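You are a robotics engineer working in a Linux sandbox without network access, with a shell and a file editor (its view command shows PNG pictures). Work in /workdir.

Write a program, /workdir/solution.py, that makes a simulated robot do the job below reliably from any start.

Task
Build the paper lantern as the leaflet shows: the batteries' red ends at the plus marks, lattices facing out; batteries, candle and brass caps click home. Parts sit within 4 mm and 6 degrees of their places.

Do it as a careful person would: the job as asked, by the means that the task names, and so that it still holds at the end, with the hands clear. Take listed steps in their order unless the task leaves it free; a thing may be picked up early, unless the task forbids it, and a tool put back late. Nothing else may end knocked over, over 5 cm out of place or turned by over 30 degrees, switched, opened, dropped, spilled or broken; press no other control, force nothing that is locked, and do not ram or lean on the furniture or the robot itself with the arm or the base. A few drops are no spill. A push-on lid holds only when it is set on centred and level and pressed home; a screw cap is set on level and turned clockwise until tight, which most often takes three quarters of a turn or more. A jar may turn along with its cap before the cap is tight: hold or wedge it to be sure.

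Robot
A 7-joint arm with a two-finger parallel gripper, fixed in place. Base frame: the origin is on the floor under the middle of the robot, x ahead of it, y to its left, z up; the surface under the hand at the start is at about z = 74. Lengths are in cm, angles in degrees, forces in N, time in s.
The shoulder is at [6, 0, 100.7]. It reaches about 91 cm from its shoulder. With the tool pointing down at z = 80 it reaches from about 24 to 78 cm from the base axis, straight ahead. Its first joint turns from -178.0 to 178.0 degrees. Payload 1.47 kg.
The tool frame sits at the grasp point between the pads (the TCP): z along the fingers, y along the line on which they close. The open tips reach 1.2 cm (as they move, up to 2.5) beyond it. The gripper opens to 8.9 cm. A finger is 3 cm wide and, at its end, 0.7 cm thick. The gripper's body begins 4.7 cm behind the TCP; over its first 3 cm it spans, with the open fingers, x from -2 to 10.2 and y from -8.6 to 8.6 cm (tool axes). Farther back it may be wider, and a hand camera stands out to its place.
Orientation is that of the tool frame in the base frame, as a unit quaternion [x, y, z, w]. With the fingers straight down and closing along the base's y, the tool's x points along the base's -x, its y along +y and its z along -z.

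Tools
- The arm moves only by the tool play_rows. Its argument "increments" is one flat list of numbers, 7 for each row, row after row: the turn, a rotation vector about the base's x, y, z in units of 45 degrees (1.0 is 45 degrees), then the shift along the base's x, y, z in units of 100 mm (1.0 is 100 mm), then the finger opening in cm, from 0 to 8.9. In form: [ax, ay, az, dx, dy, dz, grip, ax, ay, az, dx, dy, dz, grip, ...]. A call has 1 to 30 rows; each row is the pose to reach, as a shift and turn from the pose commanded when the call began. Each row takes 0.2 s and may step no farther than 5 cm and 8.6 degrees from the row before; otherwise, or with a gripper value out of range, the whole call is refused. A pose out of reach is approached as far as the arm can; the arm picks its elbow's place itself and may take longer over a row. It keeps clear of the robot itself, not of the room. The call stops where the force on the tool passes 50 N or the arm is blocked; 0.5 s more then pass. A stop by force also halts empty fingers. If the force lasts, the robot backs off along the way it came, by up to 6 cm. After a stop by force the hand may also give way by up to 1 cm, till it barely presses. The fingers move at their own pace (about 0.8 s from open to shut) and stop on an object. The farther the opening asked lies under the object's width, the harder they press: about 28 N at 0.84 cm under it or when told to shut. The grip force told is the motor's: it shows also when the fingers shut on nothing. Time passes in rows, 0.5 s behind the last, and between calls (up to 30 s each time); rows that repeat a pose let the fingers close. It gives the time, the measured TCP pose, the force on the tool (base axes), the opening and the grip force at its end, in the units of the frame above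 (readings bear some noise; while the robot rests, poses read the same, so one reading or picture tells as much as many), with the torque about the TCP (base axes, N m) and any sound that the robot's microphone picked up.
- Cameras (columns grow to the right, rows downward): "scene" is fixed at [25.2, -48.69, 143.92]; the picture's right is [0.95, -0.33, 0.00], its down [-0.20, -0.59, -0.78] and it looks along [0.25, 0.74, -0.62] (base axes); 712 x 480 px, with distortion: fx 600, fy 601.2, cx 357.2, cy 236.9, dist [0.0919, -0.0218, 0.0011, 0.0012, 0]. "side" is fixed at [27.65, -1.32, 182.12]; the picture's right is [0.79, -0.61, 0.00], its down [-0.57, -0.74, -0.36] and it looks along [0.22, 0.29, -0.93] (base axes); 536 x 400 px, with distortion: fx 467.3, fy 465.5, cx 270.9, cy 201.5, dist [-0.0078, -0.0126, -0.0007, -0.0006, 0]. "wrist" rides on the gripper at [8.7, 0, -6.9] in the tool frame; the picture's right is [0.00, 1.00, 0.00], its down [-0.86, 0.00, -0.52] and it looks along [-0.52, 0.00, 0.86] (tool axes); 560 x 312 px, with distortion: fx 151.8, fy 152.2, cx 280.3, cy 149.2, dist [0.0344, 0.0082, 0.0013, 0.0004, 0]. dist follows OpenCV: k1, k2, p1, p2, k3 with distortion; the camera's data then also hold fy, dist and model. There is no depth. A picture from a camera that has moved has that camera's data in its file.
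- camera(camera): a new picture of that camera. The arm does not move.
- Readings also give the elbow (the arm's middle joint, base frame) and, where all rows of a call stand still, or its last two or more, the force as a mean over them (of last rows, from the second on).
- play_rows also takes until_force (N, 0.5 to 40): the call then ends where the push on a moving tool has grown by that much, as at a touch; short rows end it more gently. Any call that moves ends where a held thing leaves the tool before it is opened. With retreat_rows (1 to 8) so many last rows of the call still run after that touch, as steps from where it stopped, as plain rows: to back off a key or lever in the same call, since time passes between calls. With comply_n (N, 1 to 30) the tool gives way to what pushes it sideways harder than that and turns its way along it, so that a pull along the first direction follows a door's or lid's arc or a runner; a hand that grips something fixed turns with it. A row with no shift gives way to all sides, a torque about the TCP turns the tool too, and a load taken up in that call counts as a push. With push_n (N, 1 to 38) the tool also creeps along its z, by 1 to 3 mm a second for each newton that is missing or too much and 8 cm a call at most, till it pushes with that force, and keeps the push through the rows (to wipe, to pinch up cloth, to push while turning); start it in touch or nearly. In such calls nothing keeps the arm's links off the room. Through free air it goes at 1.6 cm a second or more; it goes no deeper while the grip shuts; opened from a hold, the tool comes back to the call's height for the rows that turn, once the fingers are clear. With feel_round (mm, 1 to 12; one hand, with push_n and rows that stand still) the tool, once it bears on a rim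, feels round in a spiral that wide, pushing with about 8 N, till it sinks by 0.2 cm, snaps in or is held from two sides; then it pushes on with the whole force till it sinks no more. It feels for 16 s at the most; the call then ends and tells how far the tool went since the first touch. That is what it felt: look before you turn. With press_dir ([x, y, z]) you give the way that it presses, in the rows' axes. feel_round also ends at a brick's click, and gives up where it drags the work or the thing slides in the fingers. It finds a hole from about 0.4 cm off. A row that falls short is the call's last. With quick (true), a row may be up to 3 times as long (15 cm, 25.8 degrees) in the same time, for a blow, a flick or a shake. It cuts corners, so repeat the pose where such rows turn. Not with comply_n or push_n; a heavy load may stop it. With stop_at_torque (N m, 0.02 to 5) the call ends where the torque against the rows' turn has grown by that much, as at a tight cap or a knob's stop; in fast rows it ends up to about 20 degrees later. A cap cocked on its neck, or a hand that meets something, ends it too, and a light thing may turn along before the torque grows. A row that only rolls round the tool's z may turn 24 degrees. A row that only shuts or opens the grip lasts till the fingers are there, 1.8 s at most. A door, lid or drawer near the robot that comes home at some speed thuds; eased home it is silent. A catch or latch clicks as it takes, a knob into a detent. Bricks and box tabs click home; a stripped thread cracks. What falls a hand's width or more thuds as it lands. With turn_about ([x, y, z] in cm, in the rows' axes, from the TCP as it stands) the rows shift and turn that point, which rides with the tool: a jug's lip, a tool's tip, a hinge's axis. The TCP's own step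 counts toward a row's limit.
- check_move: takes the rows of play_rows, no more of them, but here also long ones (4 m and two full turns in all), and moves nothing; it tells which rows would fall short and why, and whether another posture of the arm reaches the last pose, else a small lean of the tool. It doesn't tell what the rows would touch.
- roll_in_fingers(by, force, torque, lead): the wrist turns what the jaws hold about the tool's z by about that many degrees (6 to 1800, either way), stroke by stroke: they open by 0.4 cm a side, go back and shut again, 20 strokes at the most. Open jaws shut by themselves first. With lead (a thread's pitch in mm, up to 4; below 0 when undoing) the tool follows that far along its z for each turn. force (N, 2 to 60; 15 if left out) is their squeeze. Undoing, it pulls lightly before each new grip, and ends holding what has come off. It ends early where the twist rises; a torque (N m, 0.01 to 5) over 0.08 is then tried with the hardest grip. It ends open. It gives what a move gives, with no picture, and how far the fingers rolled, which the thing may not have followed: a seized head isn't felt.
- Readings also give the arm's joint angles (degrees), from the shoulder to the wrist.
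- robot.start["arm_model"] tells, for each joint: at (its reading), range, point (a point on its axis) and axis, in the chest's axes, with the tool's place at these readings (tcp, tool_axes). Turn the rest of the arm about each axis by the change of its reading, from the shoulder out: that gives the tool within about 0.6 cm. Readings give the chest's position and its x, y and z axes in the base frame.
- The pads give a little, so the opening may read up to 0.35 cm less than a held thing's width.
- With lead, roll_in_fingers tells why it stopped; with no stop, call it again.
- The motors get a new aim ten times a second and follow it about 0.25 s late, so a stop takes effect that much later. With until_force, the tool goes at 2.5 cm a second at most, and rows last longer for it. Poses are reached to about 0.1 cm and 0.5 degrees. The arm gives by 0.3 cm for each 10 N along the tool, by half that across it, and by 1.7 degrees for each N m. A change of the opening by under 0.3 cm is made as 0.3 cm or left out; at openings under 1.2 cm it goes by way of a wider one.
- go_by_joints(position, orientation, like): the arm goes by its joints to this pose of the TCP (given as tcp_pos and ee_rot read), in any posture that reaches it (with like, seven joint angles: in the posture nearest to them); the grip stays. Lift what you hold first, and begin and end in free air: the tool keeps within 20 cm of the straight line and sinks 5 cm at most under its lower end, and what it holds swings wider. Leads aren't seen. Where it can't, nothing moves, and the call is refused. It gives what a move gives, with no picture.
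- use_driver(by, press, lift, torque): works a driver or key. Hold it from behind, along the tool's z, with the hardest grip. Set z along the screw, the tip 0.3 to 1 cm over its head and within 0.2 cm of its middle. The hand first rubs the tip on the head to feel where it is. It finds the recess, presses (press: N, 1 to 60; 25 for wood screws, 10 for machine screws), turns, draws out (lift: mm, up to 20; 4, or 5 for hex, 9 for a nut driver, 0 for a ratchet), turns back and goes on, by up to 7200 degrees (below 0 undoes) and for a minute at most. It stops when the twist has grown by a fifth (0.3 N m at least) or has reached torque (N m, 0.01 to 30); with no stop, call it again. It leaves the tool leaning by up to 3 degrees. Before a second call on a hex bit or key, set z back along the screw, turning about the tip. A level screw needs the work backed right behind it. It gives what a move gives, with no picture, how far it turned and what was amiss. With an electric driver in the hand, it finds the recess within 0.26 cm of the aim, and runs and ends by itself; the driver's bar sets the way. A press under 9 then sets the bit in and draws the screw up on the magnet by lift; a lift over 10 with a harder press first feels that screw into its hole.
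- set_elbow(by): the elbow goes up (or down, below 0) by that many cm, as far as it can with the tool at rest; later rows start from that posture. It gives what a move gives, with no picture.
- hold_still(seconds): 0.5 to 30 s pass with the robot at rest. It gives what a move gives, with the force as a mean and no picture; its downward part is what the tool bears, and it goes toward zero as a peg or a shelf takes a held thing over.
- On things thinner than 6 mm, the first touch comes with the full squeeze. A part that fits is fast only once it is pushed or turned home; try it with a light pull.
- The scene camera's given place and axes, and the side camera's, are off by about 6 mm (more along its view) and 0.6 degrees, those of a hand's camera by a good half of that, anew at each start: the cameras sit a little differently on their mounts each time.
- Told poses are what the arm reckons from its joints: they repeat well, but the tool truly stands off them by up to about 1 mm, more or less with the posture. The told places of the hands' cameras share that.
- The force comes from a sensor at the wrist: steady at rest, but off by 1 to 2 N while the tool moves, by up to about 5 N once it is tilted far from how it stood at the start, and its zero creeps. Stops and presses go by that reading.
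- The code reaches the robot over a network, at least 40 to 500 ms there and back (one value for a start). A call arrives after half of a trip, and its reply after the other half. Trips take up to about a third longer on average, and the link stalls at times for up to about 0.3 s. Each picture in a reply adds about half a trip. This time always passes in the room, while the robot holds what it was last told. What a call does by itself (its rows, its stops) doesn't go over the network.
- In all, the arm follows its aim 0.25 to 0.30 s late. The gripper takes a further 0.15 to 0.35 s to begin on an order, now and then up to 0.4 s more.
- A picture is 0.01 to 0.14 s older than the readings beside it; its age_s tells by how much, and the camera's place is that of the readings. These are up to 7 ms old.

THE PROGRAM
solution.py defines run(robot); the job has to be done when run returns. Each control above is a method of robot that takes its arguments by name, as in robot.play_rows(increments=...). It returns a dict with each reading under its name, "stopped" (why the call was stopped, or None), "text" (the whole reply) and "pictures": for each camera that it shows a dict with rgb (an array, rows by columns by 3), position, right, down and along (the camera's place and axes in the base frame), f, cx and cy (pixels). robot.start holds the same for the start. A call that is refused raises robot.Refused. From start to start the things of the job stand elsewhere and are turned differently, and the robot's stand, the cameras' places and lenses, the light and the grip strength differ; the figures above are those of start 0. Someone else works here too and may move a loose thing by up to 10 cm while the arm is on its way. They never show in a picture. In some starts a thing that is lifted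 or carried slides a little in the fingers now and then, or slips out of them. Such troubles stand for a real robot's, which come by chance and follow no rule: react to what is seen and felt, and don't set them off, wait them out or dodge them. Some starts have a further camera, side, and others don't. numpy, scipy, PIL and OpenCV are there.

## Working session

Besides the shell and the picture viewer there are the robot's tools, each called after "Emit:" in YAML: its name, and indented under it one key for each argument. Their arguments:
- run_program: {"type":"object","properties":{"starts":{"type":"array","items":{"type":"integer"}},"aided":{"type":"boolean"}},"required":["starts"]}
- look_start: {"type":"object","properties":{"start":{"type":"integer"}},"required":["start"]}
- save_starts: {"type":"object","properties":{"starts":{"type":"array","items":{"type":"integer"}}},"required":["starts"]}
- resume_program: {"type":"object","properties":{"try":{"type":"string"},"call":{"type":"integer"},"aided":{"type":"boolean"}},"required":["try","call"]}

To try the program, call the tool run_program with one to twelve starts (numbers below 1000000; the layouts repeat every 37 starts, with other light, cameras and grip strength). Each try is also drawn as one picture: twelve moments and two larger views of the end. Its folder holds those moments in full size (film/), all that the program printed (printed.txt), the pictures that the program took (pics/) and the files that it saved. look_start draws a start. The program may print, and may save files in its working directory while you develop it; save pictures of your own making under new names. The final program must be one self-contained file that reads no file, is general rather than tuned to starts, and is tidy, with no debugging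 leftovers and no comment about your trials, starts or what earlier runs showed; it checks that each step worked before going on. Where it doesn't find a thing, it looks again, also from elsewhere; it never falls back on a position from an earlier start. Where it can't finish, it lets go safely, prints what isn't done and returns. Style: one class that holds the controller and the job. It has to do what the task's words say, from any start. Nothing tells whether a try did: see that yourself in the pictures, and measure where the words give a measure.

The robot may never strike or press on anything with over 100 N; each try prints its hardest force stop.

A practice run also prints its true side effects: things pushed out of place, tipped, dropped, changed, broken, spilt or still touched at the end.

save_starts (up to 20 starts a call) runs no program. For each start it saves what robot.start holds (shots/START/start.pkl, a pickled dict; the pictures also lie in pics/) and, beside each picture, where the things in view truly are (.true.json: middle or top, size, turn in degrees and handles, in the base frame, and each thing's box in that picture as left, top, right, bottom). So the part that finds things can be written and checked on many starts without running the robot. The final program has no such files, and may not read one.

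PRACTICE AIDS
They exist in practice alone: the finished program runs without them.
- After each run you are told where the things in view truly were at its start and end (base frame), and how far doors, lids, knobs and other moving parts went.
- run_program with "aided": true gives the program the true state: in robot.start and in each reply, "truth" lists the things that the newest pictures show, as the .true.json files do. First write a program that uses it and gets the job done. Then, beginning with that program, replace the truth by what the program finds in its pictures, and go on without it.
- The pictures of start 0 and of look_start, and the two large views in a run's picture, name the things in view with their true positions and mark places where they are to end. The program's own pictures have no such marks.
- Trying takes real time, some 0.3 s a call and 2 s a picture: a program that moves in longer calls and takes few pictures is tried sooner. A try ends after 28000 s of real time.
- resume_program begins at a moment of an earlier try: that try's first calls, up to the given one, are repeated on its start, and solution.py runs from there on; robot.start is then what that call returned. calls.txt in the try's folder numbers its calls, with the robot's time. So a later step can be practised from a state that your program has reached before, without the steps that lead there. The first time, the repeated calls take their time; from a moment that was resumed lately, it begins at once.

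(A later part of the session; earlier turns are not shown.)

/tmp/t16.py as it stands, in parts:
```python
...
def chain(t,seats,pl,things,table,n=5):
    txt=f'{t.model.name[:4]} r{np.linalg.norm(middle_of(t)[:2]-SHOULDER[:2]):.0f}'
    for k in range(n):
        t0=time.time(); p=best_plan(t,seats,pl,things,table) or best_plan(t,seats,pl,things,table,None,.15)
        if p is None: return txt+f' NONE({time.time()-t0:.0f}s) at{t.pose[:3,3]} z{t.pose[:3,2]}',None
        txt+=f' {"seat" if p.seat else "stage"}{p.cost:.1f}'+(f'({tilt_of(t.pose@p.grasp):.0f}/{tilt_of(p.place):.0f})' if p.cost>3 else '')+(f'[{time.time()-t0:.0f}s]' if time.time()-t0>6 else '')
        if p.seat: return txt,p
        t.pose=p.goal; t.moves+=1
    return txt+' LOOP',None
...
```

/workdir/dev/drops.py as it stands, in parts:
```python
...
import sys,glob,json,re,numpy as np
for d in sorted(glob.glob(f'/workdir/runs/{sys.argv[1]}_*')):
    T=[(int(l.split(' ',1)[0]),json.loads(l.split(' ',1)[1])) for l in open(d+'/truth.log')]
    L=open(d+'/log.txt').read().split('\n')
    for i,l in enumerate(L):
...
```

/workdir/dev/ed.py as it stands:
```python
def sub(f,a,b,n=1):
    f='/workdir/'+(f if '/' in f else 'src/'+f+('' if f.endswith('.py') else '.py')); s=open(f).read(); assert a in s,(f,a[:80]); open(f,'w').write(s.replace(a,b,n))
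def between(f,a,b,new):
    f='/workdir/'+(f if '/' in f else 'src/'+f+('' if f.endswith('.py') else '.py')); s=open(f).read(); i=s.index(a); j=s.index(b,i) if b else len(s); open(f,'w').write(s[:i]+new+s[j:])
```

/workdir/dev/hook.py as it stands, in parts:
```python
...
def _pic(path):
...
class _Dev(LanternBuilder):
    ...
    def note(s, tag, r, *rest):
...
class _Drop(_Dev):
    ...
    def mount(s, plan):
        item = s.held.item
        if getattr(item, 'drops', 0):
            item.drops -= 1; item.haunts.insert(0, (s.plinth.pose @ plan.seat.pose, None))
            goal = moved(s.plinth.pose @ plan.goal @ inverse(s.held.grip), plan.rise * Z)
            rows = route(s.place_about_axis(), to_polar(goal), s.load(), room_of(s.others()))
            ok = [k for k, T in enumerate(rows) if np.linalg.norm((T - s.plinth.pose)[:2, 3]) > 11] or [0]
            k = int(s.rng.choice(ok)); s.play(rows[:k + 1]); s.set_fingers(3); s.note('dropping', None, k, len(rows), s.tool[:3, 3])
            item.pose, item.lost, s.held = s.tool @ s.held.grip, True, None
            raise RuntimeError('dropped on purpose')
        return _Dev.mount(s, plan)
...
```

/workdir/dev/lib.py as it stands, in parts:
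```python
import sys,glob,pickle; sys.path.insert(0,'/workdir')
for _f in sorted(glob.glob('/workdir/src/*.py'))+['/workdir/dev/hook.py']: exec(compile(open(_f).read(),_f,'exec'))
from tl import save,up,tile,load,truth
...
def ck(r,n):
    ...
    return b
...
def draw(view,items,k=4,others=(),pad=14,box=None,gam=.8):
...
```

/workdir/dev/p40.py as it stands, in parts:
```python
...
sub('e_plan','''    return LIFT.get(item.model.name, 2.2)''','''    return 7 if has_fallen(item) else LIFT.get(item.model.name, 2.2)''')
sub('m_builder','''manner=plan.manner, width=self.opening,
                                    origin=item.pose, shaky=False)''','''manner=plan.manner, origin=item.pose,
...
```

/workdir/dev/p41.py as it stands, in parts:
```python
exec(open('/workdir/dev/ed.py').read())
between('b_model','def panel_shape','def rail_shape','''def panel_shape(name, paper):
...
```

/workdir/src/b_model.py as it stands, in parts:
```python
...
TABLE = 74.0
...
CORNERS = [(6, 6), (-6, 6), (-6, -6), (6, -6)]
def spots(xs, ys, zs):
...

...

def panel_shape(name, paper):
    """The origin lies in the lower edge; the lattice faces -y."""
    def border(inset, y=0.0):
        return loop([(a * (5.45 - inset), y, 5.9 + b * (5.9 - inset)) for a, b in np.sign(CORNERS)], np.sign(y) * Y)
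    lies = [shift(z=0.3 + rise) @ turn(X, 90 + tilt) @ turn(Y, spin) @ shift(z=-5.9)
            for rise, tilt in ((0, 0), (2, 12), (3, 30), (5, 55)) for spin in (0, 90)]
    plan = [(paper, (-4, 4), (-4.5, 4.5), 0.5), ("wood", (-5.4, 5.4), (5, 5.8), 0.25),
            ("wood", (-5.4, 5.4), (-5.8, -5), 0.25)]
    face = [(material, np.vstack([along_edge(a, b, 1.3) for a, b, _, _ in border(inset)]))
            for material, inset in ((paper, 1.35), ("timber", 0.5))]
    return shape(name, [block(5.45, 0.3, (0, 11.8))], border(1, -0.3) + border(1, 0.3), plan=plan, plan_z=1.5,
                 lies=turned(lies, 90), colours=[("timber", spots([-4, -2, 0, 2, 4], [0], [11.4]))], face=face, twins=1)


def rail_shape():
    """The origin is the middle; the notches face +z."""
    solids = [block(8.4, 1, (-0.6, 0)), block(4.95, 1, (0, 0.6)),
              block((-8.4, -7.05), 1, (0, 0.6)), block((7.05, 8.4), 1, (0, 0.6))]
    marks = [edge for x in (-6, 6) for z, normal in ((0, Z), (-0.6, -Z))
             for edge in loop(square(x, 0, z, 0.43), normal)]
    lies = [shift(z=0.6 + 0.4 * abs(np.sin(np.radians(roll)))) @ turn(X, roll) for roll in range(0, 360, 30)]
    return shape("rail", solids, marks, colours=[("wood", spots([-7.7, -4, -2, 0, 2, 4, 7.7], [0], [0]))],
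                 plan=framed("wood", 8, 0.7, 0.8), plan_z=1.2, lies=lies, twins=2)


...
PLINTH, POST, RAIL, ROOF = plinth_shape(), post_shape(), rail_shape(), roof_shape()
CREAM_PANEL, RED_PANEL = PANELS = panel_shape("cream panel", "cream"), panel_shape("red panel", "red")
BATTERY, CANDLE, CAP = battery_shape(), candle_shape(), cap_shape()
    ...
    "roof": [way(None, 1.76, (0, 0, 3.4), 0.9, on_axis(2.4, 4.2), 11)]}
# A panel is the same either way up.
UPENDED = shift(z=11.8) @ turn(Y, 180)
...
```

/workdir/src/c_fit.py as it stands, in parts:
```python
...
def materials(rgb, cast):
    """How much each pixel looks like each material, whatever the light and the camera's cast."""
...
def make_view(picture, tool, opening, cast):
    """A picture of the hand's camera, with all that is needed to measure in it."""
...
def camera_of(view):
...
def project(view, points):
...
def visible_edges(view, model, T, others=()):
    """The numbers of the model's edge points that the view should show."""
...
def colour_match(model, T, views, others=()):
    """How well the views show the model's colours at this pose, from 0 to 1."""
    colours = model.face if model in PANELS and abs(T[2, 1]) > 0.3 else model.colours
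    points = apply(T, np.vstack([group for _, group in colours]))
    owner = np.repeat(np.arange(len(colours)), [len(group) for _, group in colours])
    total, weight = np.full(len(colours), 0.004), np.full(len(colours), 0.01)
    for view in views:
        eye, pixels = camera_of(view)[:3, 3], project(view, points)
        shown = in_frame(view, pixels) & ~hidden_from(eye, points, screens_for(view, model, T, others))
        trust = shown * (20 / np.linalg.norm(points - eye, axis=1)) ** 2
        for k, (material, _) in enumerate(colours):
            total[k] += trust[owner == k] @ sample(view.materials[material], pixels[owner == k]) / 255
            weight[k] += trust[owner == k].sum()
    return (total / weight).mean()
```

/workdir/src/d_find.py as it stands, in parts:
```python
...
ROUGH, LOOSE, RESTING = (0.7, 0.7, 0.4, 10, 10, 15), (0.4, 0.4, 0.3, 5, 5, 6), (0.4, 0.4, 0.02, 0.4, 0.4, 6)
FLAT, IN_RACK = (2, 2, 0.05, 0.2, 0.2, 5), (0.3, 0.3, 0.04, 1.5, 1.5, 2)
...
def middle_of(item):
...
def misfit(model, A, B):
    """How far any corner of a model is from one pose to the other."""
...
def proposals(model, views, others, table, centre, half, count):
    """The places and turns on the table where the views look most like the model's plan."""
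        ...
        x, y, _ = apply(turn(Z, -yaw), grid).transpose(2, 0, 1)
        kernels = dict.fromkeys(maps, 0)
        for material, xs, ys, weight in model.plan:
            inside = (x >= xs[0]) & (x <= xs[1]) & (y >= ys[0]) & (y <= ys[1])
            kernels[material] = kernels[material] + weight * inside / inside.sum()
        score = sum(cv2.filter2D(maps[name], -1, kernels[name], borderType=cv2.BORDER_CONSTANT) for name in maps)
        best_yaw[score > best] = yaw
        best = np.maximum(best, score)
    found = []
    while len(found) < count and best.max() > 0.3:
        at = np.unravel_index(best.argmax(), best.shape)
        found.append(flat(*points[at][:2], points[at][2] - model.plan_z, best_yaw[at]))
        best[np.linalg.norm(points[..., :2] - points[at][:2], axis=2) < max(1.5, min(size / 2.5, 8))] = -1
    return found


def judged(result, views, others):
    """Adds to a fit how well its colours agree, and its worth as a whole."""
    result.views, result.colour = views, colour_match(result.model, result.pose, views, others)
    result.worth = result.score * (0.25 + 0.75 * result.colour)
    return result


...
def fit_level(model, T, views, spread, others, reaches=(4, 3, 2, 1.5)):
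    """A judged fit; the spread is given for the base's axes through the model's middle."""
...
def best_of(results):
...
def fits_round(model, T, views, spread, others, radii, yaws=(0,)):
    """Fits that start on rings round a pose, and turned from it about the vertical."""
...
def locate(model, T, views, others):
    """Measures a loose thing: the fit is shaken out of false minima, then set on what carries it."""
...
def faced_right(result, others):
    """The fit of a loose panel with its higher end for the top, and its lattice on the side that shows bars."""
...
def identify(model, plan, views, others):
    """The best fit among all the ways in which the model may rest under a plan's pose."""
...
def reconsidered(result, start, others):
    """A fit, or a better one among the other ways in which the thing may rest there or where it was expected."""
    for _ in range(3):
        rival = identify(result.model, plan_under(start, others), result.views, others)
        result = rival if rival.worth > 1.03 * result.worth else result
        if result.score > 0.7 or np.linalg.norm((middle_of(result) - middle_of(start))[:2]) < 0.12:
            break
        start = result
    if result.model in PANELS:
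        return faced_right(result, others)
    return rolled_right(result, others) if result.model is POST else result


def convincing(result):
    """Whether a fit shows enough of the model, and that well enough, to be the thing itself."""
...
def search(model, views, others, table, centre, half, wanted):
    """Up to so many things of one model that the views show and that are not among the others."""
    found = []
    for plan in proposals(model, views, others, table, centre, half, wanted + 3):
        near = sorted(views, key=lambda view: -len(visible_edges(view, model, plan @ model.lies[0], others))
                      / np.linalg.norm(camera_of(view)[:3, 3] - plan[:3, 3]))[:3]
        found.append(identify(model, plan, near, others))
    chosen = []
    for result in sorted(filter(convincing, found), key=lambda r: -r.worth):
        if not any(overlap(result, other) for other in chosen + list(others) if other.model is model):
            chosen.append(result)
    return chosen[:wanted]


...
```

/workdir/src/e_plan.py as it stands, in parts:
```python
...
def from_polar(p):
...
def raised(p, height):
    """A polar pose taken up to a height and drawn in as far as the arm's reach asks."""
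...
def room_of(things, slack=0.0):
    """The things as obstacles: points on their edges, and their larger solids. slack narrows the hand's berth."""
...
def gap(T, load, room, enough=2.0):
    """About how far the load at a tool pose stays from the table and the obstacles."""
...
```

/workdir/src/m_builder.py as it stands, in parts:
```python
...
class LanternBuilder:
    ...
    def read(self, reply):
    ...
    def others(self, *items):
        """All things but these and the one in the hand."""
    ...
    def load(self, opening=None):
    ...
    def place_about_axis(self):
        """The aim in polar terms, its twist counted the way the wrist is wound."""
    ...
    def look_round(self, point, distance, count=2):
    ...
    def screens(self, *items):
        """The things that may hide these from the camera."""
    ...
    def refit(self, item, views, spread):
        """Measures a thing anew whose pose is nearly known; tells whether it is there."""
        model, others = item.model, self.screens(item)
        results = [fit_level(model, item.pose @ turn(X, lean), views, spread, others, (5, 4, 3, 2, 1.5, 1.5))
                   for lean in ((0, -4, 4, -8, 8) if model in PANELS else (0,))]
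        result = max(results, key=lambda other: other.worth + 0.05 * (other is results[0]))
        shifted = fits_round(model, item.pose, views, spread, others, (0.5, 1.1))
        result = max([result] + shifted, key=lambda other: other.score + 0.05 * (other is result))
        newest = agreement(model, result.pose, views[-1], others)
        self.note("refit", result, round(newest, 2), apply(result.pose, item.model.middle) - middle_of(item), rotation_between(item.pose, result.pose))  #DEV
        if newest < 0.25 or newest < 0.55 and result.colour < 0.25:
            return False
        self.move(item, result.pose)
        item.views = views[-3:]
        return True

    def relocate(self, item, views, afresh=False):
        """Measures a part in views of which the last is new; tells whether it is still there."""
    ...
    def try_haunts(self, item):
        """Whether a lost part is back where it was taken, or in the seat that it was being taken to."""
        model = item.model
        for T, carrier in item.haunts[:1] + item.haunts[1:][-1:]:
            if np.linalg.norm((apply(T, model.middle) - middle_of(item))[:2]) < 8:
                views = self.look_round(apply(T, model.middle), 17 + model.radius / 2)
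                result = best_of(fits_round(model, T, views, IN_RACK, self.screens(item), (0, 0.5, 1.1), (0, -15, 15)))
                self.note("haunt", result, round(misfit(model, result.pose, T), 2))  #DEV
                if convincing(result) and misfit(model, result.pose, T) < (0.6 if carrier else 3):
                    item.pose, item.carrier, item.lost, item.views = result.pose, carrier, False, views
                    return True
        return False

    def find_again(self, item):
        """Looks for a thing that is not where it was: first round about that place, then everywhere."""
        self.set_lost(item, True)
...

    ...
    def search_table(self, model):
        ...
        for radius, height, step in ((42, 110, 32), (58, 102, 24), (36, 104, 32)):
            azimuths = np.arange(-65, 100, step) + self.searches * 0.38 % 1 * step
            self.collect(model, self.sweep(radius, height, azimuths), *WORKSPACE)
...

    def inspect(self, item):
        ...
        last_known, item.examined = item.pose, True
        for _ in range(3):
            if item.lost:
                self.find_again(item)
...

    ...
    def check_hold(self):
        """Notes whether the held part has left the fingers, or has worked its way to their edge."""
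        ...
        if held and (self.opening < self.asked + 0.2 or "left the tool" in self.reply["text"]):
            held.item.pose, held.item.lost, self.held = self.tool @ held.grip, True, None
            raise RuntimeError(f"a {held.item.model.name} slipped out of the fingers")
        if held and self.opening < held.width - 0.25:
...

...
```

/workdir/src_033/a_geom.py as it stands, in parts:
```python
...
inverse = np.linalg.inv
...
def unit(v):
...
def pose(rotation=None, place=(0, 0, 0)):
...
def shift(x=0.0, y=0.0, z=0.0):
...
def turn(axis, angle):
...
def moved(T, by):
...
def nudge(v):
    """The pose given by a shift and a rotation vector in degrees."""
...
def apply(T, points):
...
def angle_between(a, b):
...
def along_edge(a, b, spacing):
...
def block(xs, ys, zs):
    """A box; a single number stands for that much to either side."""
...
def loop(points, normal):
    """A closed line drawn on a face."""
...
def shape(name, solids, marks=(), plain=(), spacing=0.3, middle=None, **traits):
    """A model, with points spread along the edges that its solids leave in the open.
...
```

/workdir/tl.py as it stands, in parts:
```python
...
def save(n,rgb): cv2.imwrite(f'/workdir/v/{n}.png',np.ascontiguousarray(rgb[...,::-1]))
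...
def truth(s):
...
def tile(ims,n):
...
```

```bash
cd /workdir && python -c "import cv2;print(cv2.__version__, hasattr(cv2,'approxPolyN'))"; cat > dev/t53.py <<'E'
exec(open('/workdir/dev/t16.py').read())
for run,n in (('034_start86',154),('034_start87',109),('034_start83',344),('034_start85',134),('034_start88',304)):
    b=ck(run,n); p=b.place_about_axis(); load=b.load(); print(run,p,b.joints)
    for o in b.others():
        g=gap(b.aim,load,room_of([o]))
        if g<2: print('  ',o.model.name,o.lost,round(g,2),middle_of(o))
    room=room_of(b.others())
    print('  ',[ (h,raised(p,h)[1].round(),round(gap(from_polar(raised(p,h)),load,room),1)) for h in range(int(p[2]),122,3)])
E
python dev/t53.py | sed 's/np.float64//g'; awk '$1>=392 && $1<=397' runs/034_start83/calls.log | cut -c1-420
```

```text
4.12.0 True
034_start86 [ 58.58  59.8   86.94 -10.81 -10.39 133.86] [ 15.4  38.5  57.  101.6 -53.8  57.6 -97.6]
   cream panel True -1.09 [ 38.83  51.23 100.91]
   post False 1.66 [33.81 41.29 81.9 ]
   [(86, (60.0), (-1.1)), (89, (60.0), (-1.3)), (92, (60.0), (-1.3)), (95, (60.0), (-0.3)), (98, (60.0), (-0.3)), (101, (60.0), (-0.3)), (104, (60.0), (-0.3)), (107, (60.0), (-0.3)), (110, (60.0), (0.6)), (113, (60.0), 2.0), (116, (60.0), 2.0), (119, (60.0), 2.0)]
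034_start87 [ 78.63  67.72 103.41  13.07  -7.82  52.89] [ 60.4  41.2  26.4  53.4  -4.3  80.3 -51.4]
   cream panel True 0.76 [19.27 66.3  99.51]
   [(103, (68.0), (0.8)), (106, (68.0), (1.1)), (109, (66.0), (0.7)), (112, (65.0), 2.0), (115, (62.0), 2.0), (118, (60.0), 2.0), (121, (57.0), 2.0)]
034_start83 [  69.64   50.4    91.41    0.      0.   -109.18] [ 79.3   9.6 -10.1 114.5   1.8  56.  108. ]
   cream panel True 1.83 [15.19 57.88 95.18]
   red panel True 1.61 [30.15 53.29 99.45]
   [(91, (50.0), (1.6)), (94, (50.0), (1.6)), (97, (50.0), (1.6)), (100, (50.0), (1.6)), (103, (50.0), (1.7)), (106, (50.0), 2.0), (109, (50.0), 2.0), (112, (50.0), 2.0), (115, (50.0), 2.0), (118, (50.0), 2.0), (121, (50.0), 2.0)]
034_start85 [56.88 59.72 94.71 -0.   -0.   17.53] [ 53.2  25.7   4.7  86.   -2.2  68.6 -16.1]
   [(94, (60.0), 2.0), (97, (60.0), 2.0), (100, (60.0), 2.0), (103, (60.0), 2.0), (106, (60.0), 2.0), (109, (60.0), 2.0), (112, (60.0), 2.0), (115, (58.0), 2.0), (118, (55.0), 2.0), (121, (52.0), 2.0)]
034_start88 [-60.52  42.   110.    -0.   -20.    -0.  ] [-28.8 -30.4 -24.6 127.  -16.9  61.8  13.5]
   [(110, (42.0), 2.0), (113, (42.0), 2.0), (116, (42.0), 2.0), (119, (42.0), 2.0)]
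392 None camera  {'camera': 'wrist'} None F None T None w None None [] 
393 750.5 go_by_joints  {'position': [-4.669178335537774, 57.01025025067415, 102.0], 'like': [100.60000000000001, 12.4, 0.0, 108.0, 0.0, 47.7, 1.0010569117345371e-14], 'orientation': [0.6290634990640479, 0.7577106469743254, 0.11092086746386601, -0.1336048306316404]} [-4.75, 56.99, 102.01] F [-1.0, -0.4, -0.7] T [0.1, -0.09, -0.04] w 3.0 0.1 [97, 6, 4, 108, -1, 46, 0] 
394 754.7 play_rows 10r g3.0  [-13.92, 31.73, 103.84] F [-1.1, -0.6, -0.9] T [0.12, -0.08, -0.04] w 3.0 0.0 [2, 54, 137, 140, -46, 70, 37] out of reach, approached as far as the arm can: row 9 (row 9: the arm would meet the robot's body; short by 1.9 cm and 2.0 degrees)
395 756.1 play_rows 3r g3.0  [-13.94, 31.76, 108.05] F [-1.0, -0.3, -0.2] T [0.09, -0.09, -0.03] w 3.0 0.0 [7, 56, 139, 134, -45, 77, 37] 
396 757.1 play_rows 3r g3.0  [-13.94, 31.75, 108.02] F [-0.9, -0.4, -0.6] T [0.1, -0.07, -0.03] w 3.0 0.0 [7, 56, 139, 134, -45, 77, 37] out of reach, approached as far as the arm can: row 1 (row 1: the arm would meet the robot's body; short by 2.2 cm and 1.0 degrees)
397 758.2 play_rows 1r g3.0  [-13.94, 31.75, 108.02] F [-0.8, -0.3, -0.5] T [0.08, -0.06, -0.02] w 3.0 0.1 [7, 56, 139, 134, -45, 77, 37] mean force: [-0.8, -0.28, -0.59]
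```

```bash
cd /workdir && cat > dev/p42.py <<'E'
exec(open('/workdir/dev/ed.py').read())
between('b_model','def panel_shape','def rail_shape','''def panel_shape(name, paper):
    """The origin lies in the lower edge; the lattice faces -y."""
    def border(inset, y=0.0):
        return loop([(a * (5.45 - inset), y, 5.9 + b * (5.9 - inset)) for a, b in np.sign(CORNERS)], np.sign(y) * Y)
    face = [(material, np.vstack([along_edge(a, b, 1.3) for a, b, _, _ in border(inset)]))
            for material, inset in ((paper, 1.35), ("timber", 0.5))]
    return shape(name, [block(5.45, 0.3, (0, 11.8))], border(1, -0.3) + border(1, 0.3), lies=[np.eye(4)], twins=1,
                 colours=[("timber", spots([-4, -2, 0, 2, 4], [0], [11.4]))], face=face)


''')
sub('b_model','panel_shape("cream panel", "cream")','panel_shape("cream panel", "grey")')
sub('b_model','''# A panel is the same either way up.''','''# How far a panel may lean in its rack.
LEANS = (0, -4, 4, -8, 8)
# A panel is the same either way up.''')
sub('c_fit','abs(T[2, 1]) > 0.3','abs(T[2, 2]) < 0.95')
sub('d_find','''def judged(''','''def window_poses(model, view):
    """The poses of a panel that would explain the four-sided patches of its paper's colour in a view."""
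    lens = np.vstack([np.c_[np.diag(view.focal), view.centre], Z])
    window, paper = np.c_[np.sign(CORNERS) * (4.45, 4.9), np.zeros(4)], view.materials[model.face[0][0]]
    for size in (3, 5):
        mask = cv2.morphologyEx(np.uint8(paper > 127), cv2.MORPH_CLOSE, np.ones((size, size)))
        for patch in cv2.findContours(mask, cv2.RETR_LIST, cv2.CHAIN_APPROX_SIMPLE)[0]:
            if cv2.contourArea(patch) > 120 and len(cv2.convexHull(patch)) > 3:
                corners = np.float32(cv2.approxPolyN(patch, 4)).reshape(4, 2)
                for first in (0, 1):
                    _, *solutions = cv2.solvePnPGeneric(window, np.roll(corners, first, 0), lens, view.dist,
                                                        flags=cv2.SOLVEPNP_IPPE)
                    for spin, place, miss in zip(*solutions):
                        if miss < 0.06 * np.sqrt(cv2.contourArea(patch)):
                            seen = nudge(np.r_[place.ravel(), np.degrees(spin.ravel())])
                            yield camera_of(view) @ seen @ turn(X, 90) @ shift(z=-5.9)


def panel_proposals(model, views, others, centre, half, count):
    """The poses, lying, leaning or standing, in which the views look most like a panel that is not yet known."""
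    known, results = [other for other in others if other.model in PANELS], []
    for T in (T for view in views for T in window_poses(model, view)):
        middle, lowest = apply(T, model.middle), apply(T, model.corners)[:, 2].min()
        if (np.linalg.norm(middle[:2] - centre[:2]) < half and TABLE - 3 < lowest < TABLE + 16
                and all(np.linalg.norm(middle - middle_of(other)) > 2.5 for other in known)):
            results.append(fit_level(model, T, nearest_views(model, T, views, others), ROUGH, others, (8, 6, 4, 3, 2)))
    return [result.pose for result in sorted(results, key=lambda result: -result.worth)[:count]]


def nearest_views(model, T, views, others):
    """The three views that show the most of a model at a pose."""
    return sorted(views, key=lambda view: -len(visible_edges(view, model, T, others))
                  / np.linalg.norm(camera_of(view)[:3, 3] - T[:3, 3]))[:3]


def judged(''')
between('d_find','''    found = []
    for plan in proposals(model''','''    chosen = []
    for result in sorted(filter''','''    plans = (panel_proposals(model, views, others, centre, half, wanted + 2) if model in PANELS
             else proposals(model, views, others, table, centre, half, wanted + 3))
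    found = [identify(model, plan, nearest_views(model, plan @ model.lies[0], views, others), others) for plan in plans]
''')
sub('d_find','''    for _ in range(3):
        rival = identify(result.model''','''    if result.model in PANELS:
        rivals = search(result.model, result.views, others, None, middle_of(start), 5, 1)
        return faced_right(best_of([result] + rivals), others)
    for _ in range(3):
        rival = identify(result.model''')
sub('d_find','''    if result.model in PANELS:
        return faced_right(result, others)
''','')
sub('m_builder','for lean in ((0, -4, 4, -8, 8) if model in PANELS else (0,))]','for lean in (LEANS if model in PANELS else (0,))]')
between('m_builder','''        model = item.model
        for T, carrier in item.haunts''','''    def find_again''','''        model, others = item.model, self.screens(item)
        for T, carrier in item.haunts[:1] + item.haunts[1:][-1:]:
            if np.linalg.norm((apply(T, model.middle) - middle_of(item))[:2]) < 8:
                views = self.look_round(apply(T, model.middle), 17 + model.radius / 2)
                result = best_of(result for lean in (LEANS if model in PANELS else (0,)) for result in fits_round(
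                    model, T @ turn(X, lean), views, IN_RACK, others, (0, 0.5, 1.1), (0, -15, 15)))
                if model in PANELS and misfit(model, result.pose, T) > 0.6:
                    result, carrier = locate(model, result.pose, views, others), None
                self.note("haunt", result, round(misfit(model, result.pose, T), 2))  #DEV
                if convincing(result) and misfit(model, result.pose, T) < (0.6 if carrier else 3.5):
                    item.pose, item.carrier, item.lost, item.views = result.pose, carrier, False, views
                    return True
        return False

''')
sub('m_builder','''            held.item.pose, held.item.lost, self.held = self.tool @ held.grip, True, None
            raise''','''            T, self.held = self.tool @ held.grip, None
            held.item.pose = moved(T, (TABLE - apply(T, held.item.model.corners)[:, 2].min()) * Z)
            held.item.lost = True
            raise''')
sub('m_builder','''np.arange(-65, 100, step) + self.searches * 0.38 % 1 * step''','''np.arange(self.searches * 0.38 % 1 * step - 70, 104, step)''')
sub('dev/hook.py','''            item.pose, item.lost, s.held = s.tool @ s.held.grip, True, None
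            raise RuntimeError('dropped on purpose')''','''            s.reply['text'] += 'left the tool'; s.check_hold()''')
E
python dev/p42.py; cat > dev/t54.py <<'E'
"offline: search for dropped panels in the pictures taken after each drop"
exec(open('/workdir/dev/t16.py').read())
import json,os
ims=[]
for d in sorted(glob.glob(f'/workdir/runs/{sys.argv[1]}_*')):
    run=d.split('/')[-1]; T=[(int(l.split(' ',1)[0]),json.loads(l.split(' ',1)[1])) for l in open(d+'/truth.log')]
    L=open(d+'/log.txt').read().split('\n')
    for i,l in enumerate(L):
        if ' dropping ' not in l: continue
        n=int(l.split()[0]); name=[x for x in L[:i] if ' plan ' in x][-1].split()[3]
        if len(sys.argv)>2 and f'{run[-2:]}:{n}' not in sys.argv[2:]: continue
        before={tuple(x[1]) for m,t in T if m<n for x in t if name in x[0]}
        new=[x[1:] for m,t in T if n<m<n+40 for x in t if name in x[0] and tuple(x[1]) not in before]
        if not new or not os.path.exists(f'{d}/ck_{n}.pkl'): continue
        b=ck(run,n); item=[t for t in b.things if t.lost and t.model.name.startswith(name)][-1]; oth=b.screens()
        views=[]
        for m,t in T:
            if n<m<n+16:
                p=_pic(f'{d}/mine/{m:03d}_wrist'); v=make_view(p,np.eye(4),3,np.median(b.casts,0)); v.tool=v.told@inverse(b.camera); v.fix=b.fix; views.append(v)
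        views=views[:5]
        if not views: continue
        t0=time.time(); r=search(item.model,views,oth,b.table,middle_of(item),22,1)
        if r: r=faced_right(r[0],oth)
        print(run[-2:],n,name,len(views),new[0],r and f's{r.score:.2f} c{r.colour:.2f} err{middle_of(r)-new[0][0]} tilt{angle_between(r.pose[:3,2],Z):.0f} {np.array(getattr(r,"bars",[]))*10}',f'{time.time()-t0:.0f}s',flush=True)
        v=max(views,key=lambda v:unit(new[0][0]-v.told[:3,3])@v.told[:3,2]/np.linalg.norm(new[0][0]-v.told[:3,3])**.3); c=project(v,np.array([new[0][0]]))[0]; lo=np.clip(c-(65,65),0,(430,182)).astype(int)
        im=draw(v,[(item.model,r.pose if r else item.pose)],2.2,oth,box=(*lo,*(lo+130))); cv2.putText(im,f'{run[-2:]}:{n}',(3,16),0,.55,(255,255,255),2); ims.append(im)
save('t1',tile(ims,5))
E
python dev/t54.py 034
```

```text
83 106 cream 5 [[19.6, 62.6, 80.7], -43.0, 8] [] 2s
83 227 cream 5 [[14.9, 57.7, 80.7], -43.0, 5] [] 1s
83 342 red 5 [[30.5, 53.1, 80.7], -43.0, 0] s0.67 c1.00 err[-0.17  0.39 -0.35] tilt1 [0.7  0.68 0.68] 2s
83 361 red 5 [[48.6, 34.5, 79.4], 73.0, 90] [] 2s
84 109 cream 5 [[49.5, 9.5, 79.3], 63.0, 127] [] 2s
85 113 cream 5 [[51.1, 44.4, 80.7], -90.0, 0] [] 2s
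85 128 cream 5 [[51.9, 43.9, 81.5], -91.0, 13] [] 1s
85 163 cream 5 [[43.7, 44.1, 80.7], -89.0, 4] [] 2s
85 277 red 5 [[57.8, 13.2, 76.1], -23.0, 77] s0.55 c0.95 err[-0.07  0.13  0.03] tilt77 [0.01 0.02 0.04] 2s
85 305 red 5 [[44.7, 29.8, 80.7], -89.0, 4] s0.50 c1.00 err[-0.21  0.08 -1.45] tilt3 [0.65 0.03 0.67] 3s
86 118 cream 5 [[38.8, 51.4, 75.8], -146.0, 77] s0.62 c0.84 err[ 0.05 -0.12  0.06] tilt77 [0.66 0.62 0.63] 3s
88 151 cream 5 [[48.9, 17.9, 77.0], 44.0, 90] s0.58 c0.94 err[ 0.01  0.04 -0.02] tilt90 [0.02 0.27 0.02] 2s
88 265 cream 5 [[47.3, 38.4, 82.5], -108.0, 65] s0.50 c0.87 err[  1.71 -20.4   -5.67] tilt89 [0.04 0.14 0.17] 2s
88 281 red 5 [[45.6, 36.5, 80.1], 1.0, 90] s0.63 c1.00 err[-0.19 -0.38 -0.53] tilt16 [0.04 0.03 0.07] 3s
```

View /workdir/v/t1.png

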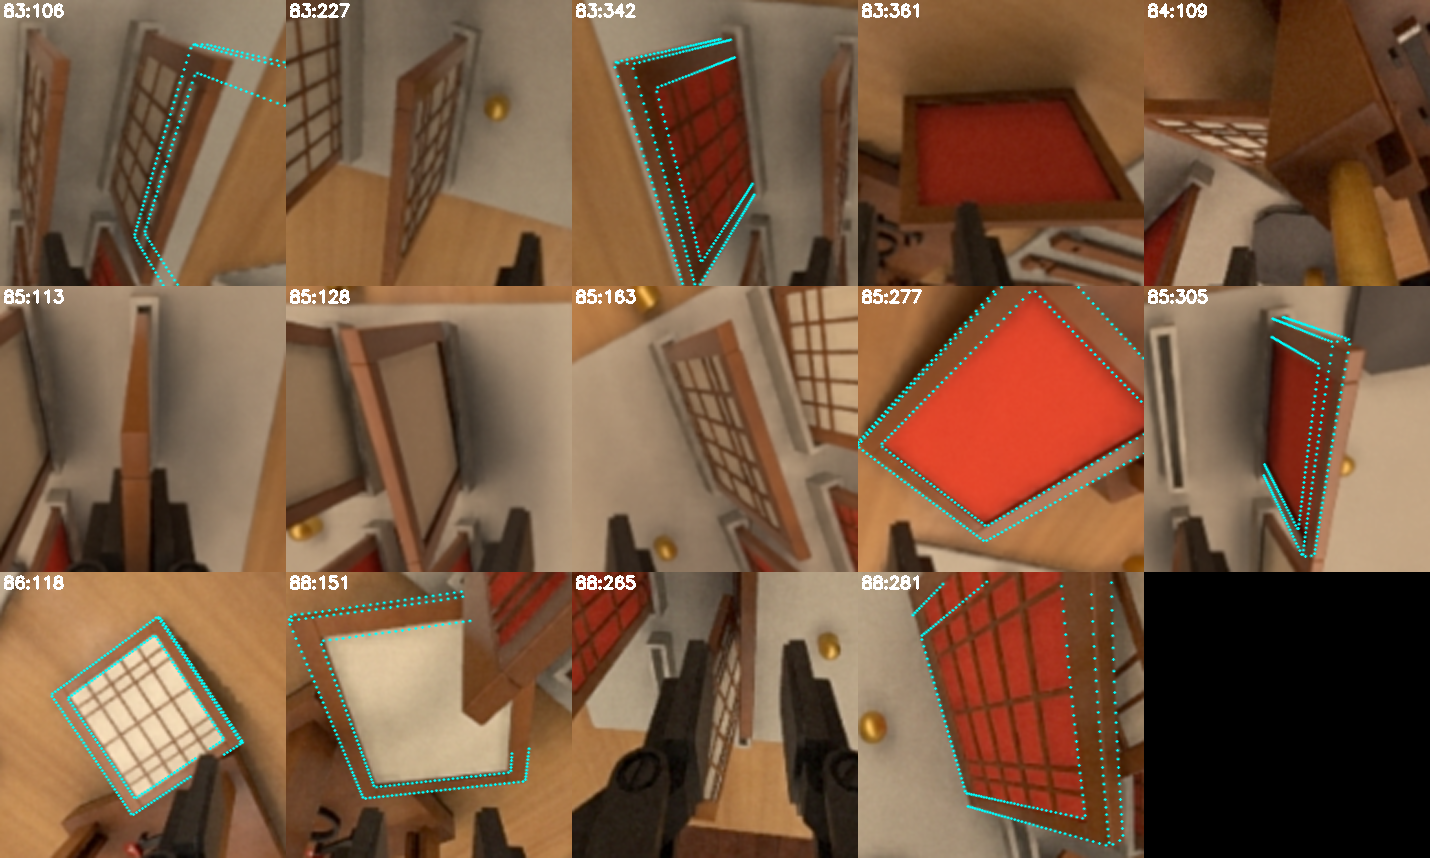

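```bash
cd /workdir && wc -l src/*.py
```

```text
   214 src/a_geom.py
   270 src/b_model.py
   216 src/c_fit.py
   317 src/d_find.py
   467 src/e_plan.py
   837 src/m_builder.py
  2321 total
```

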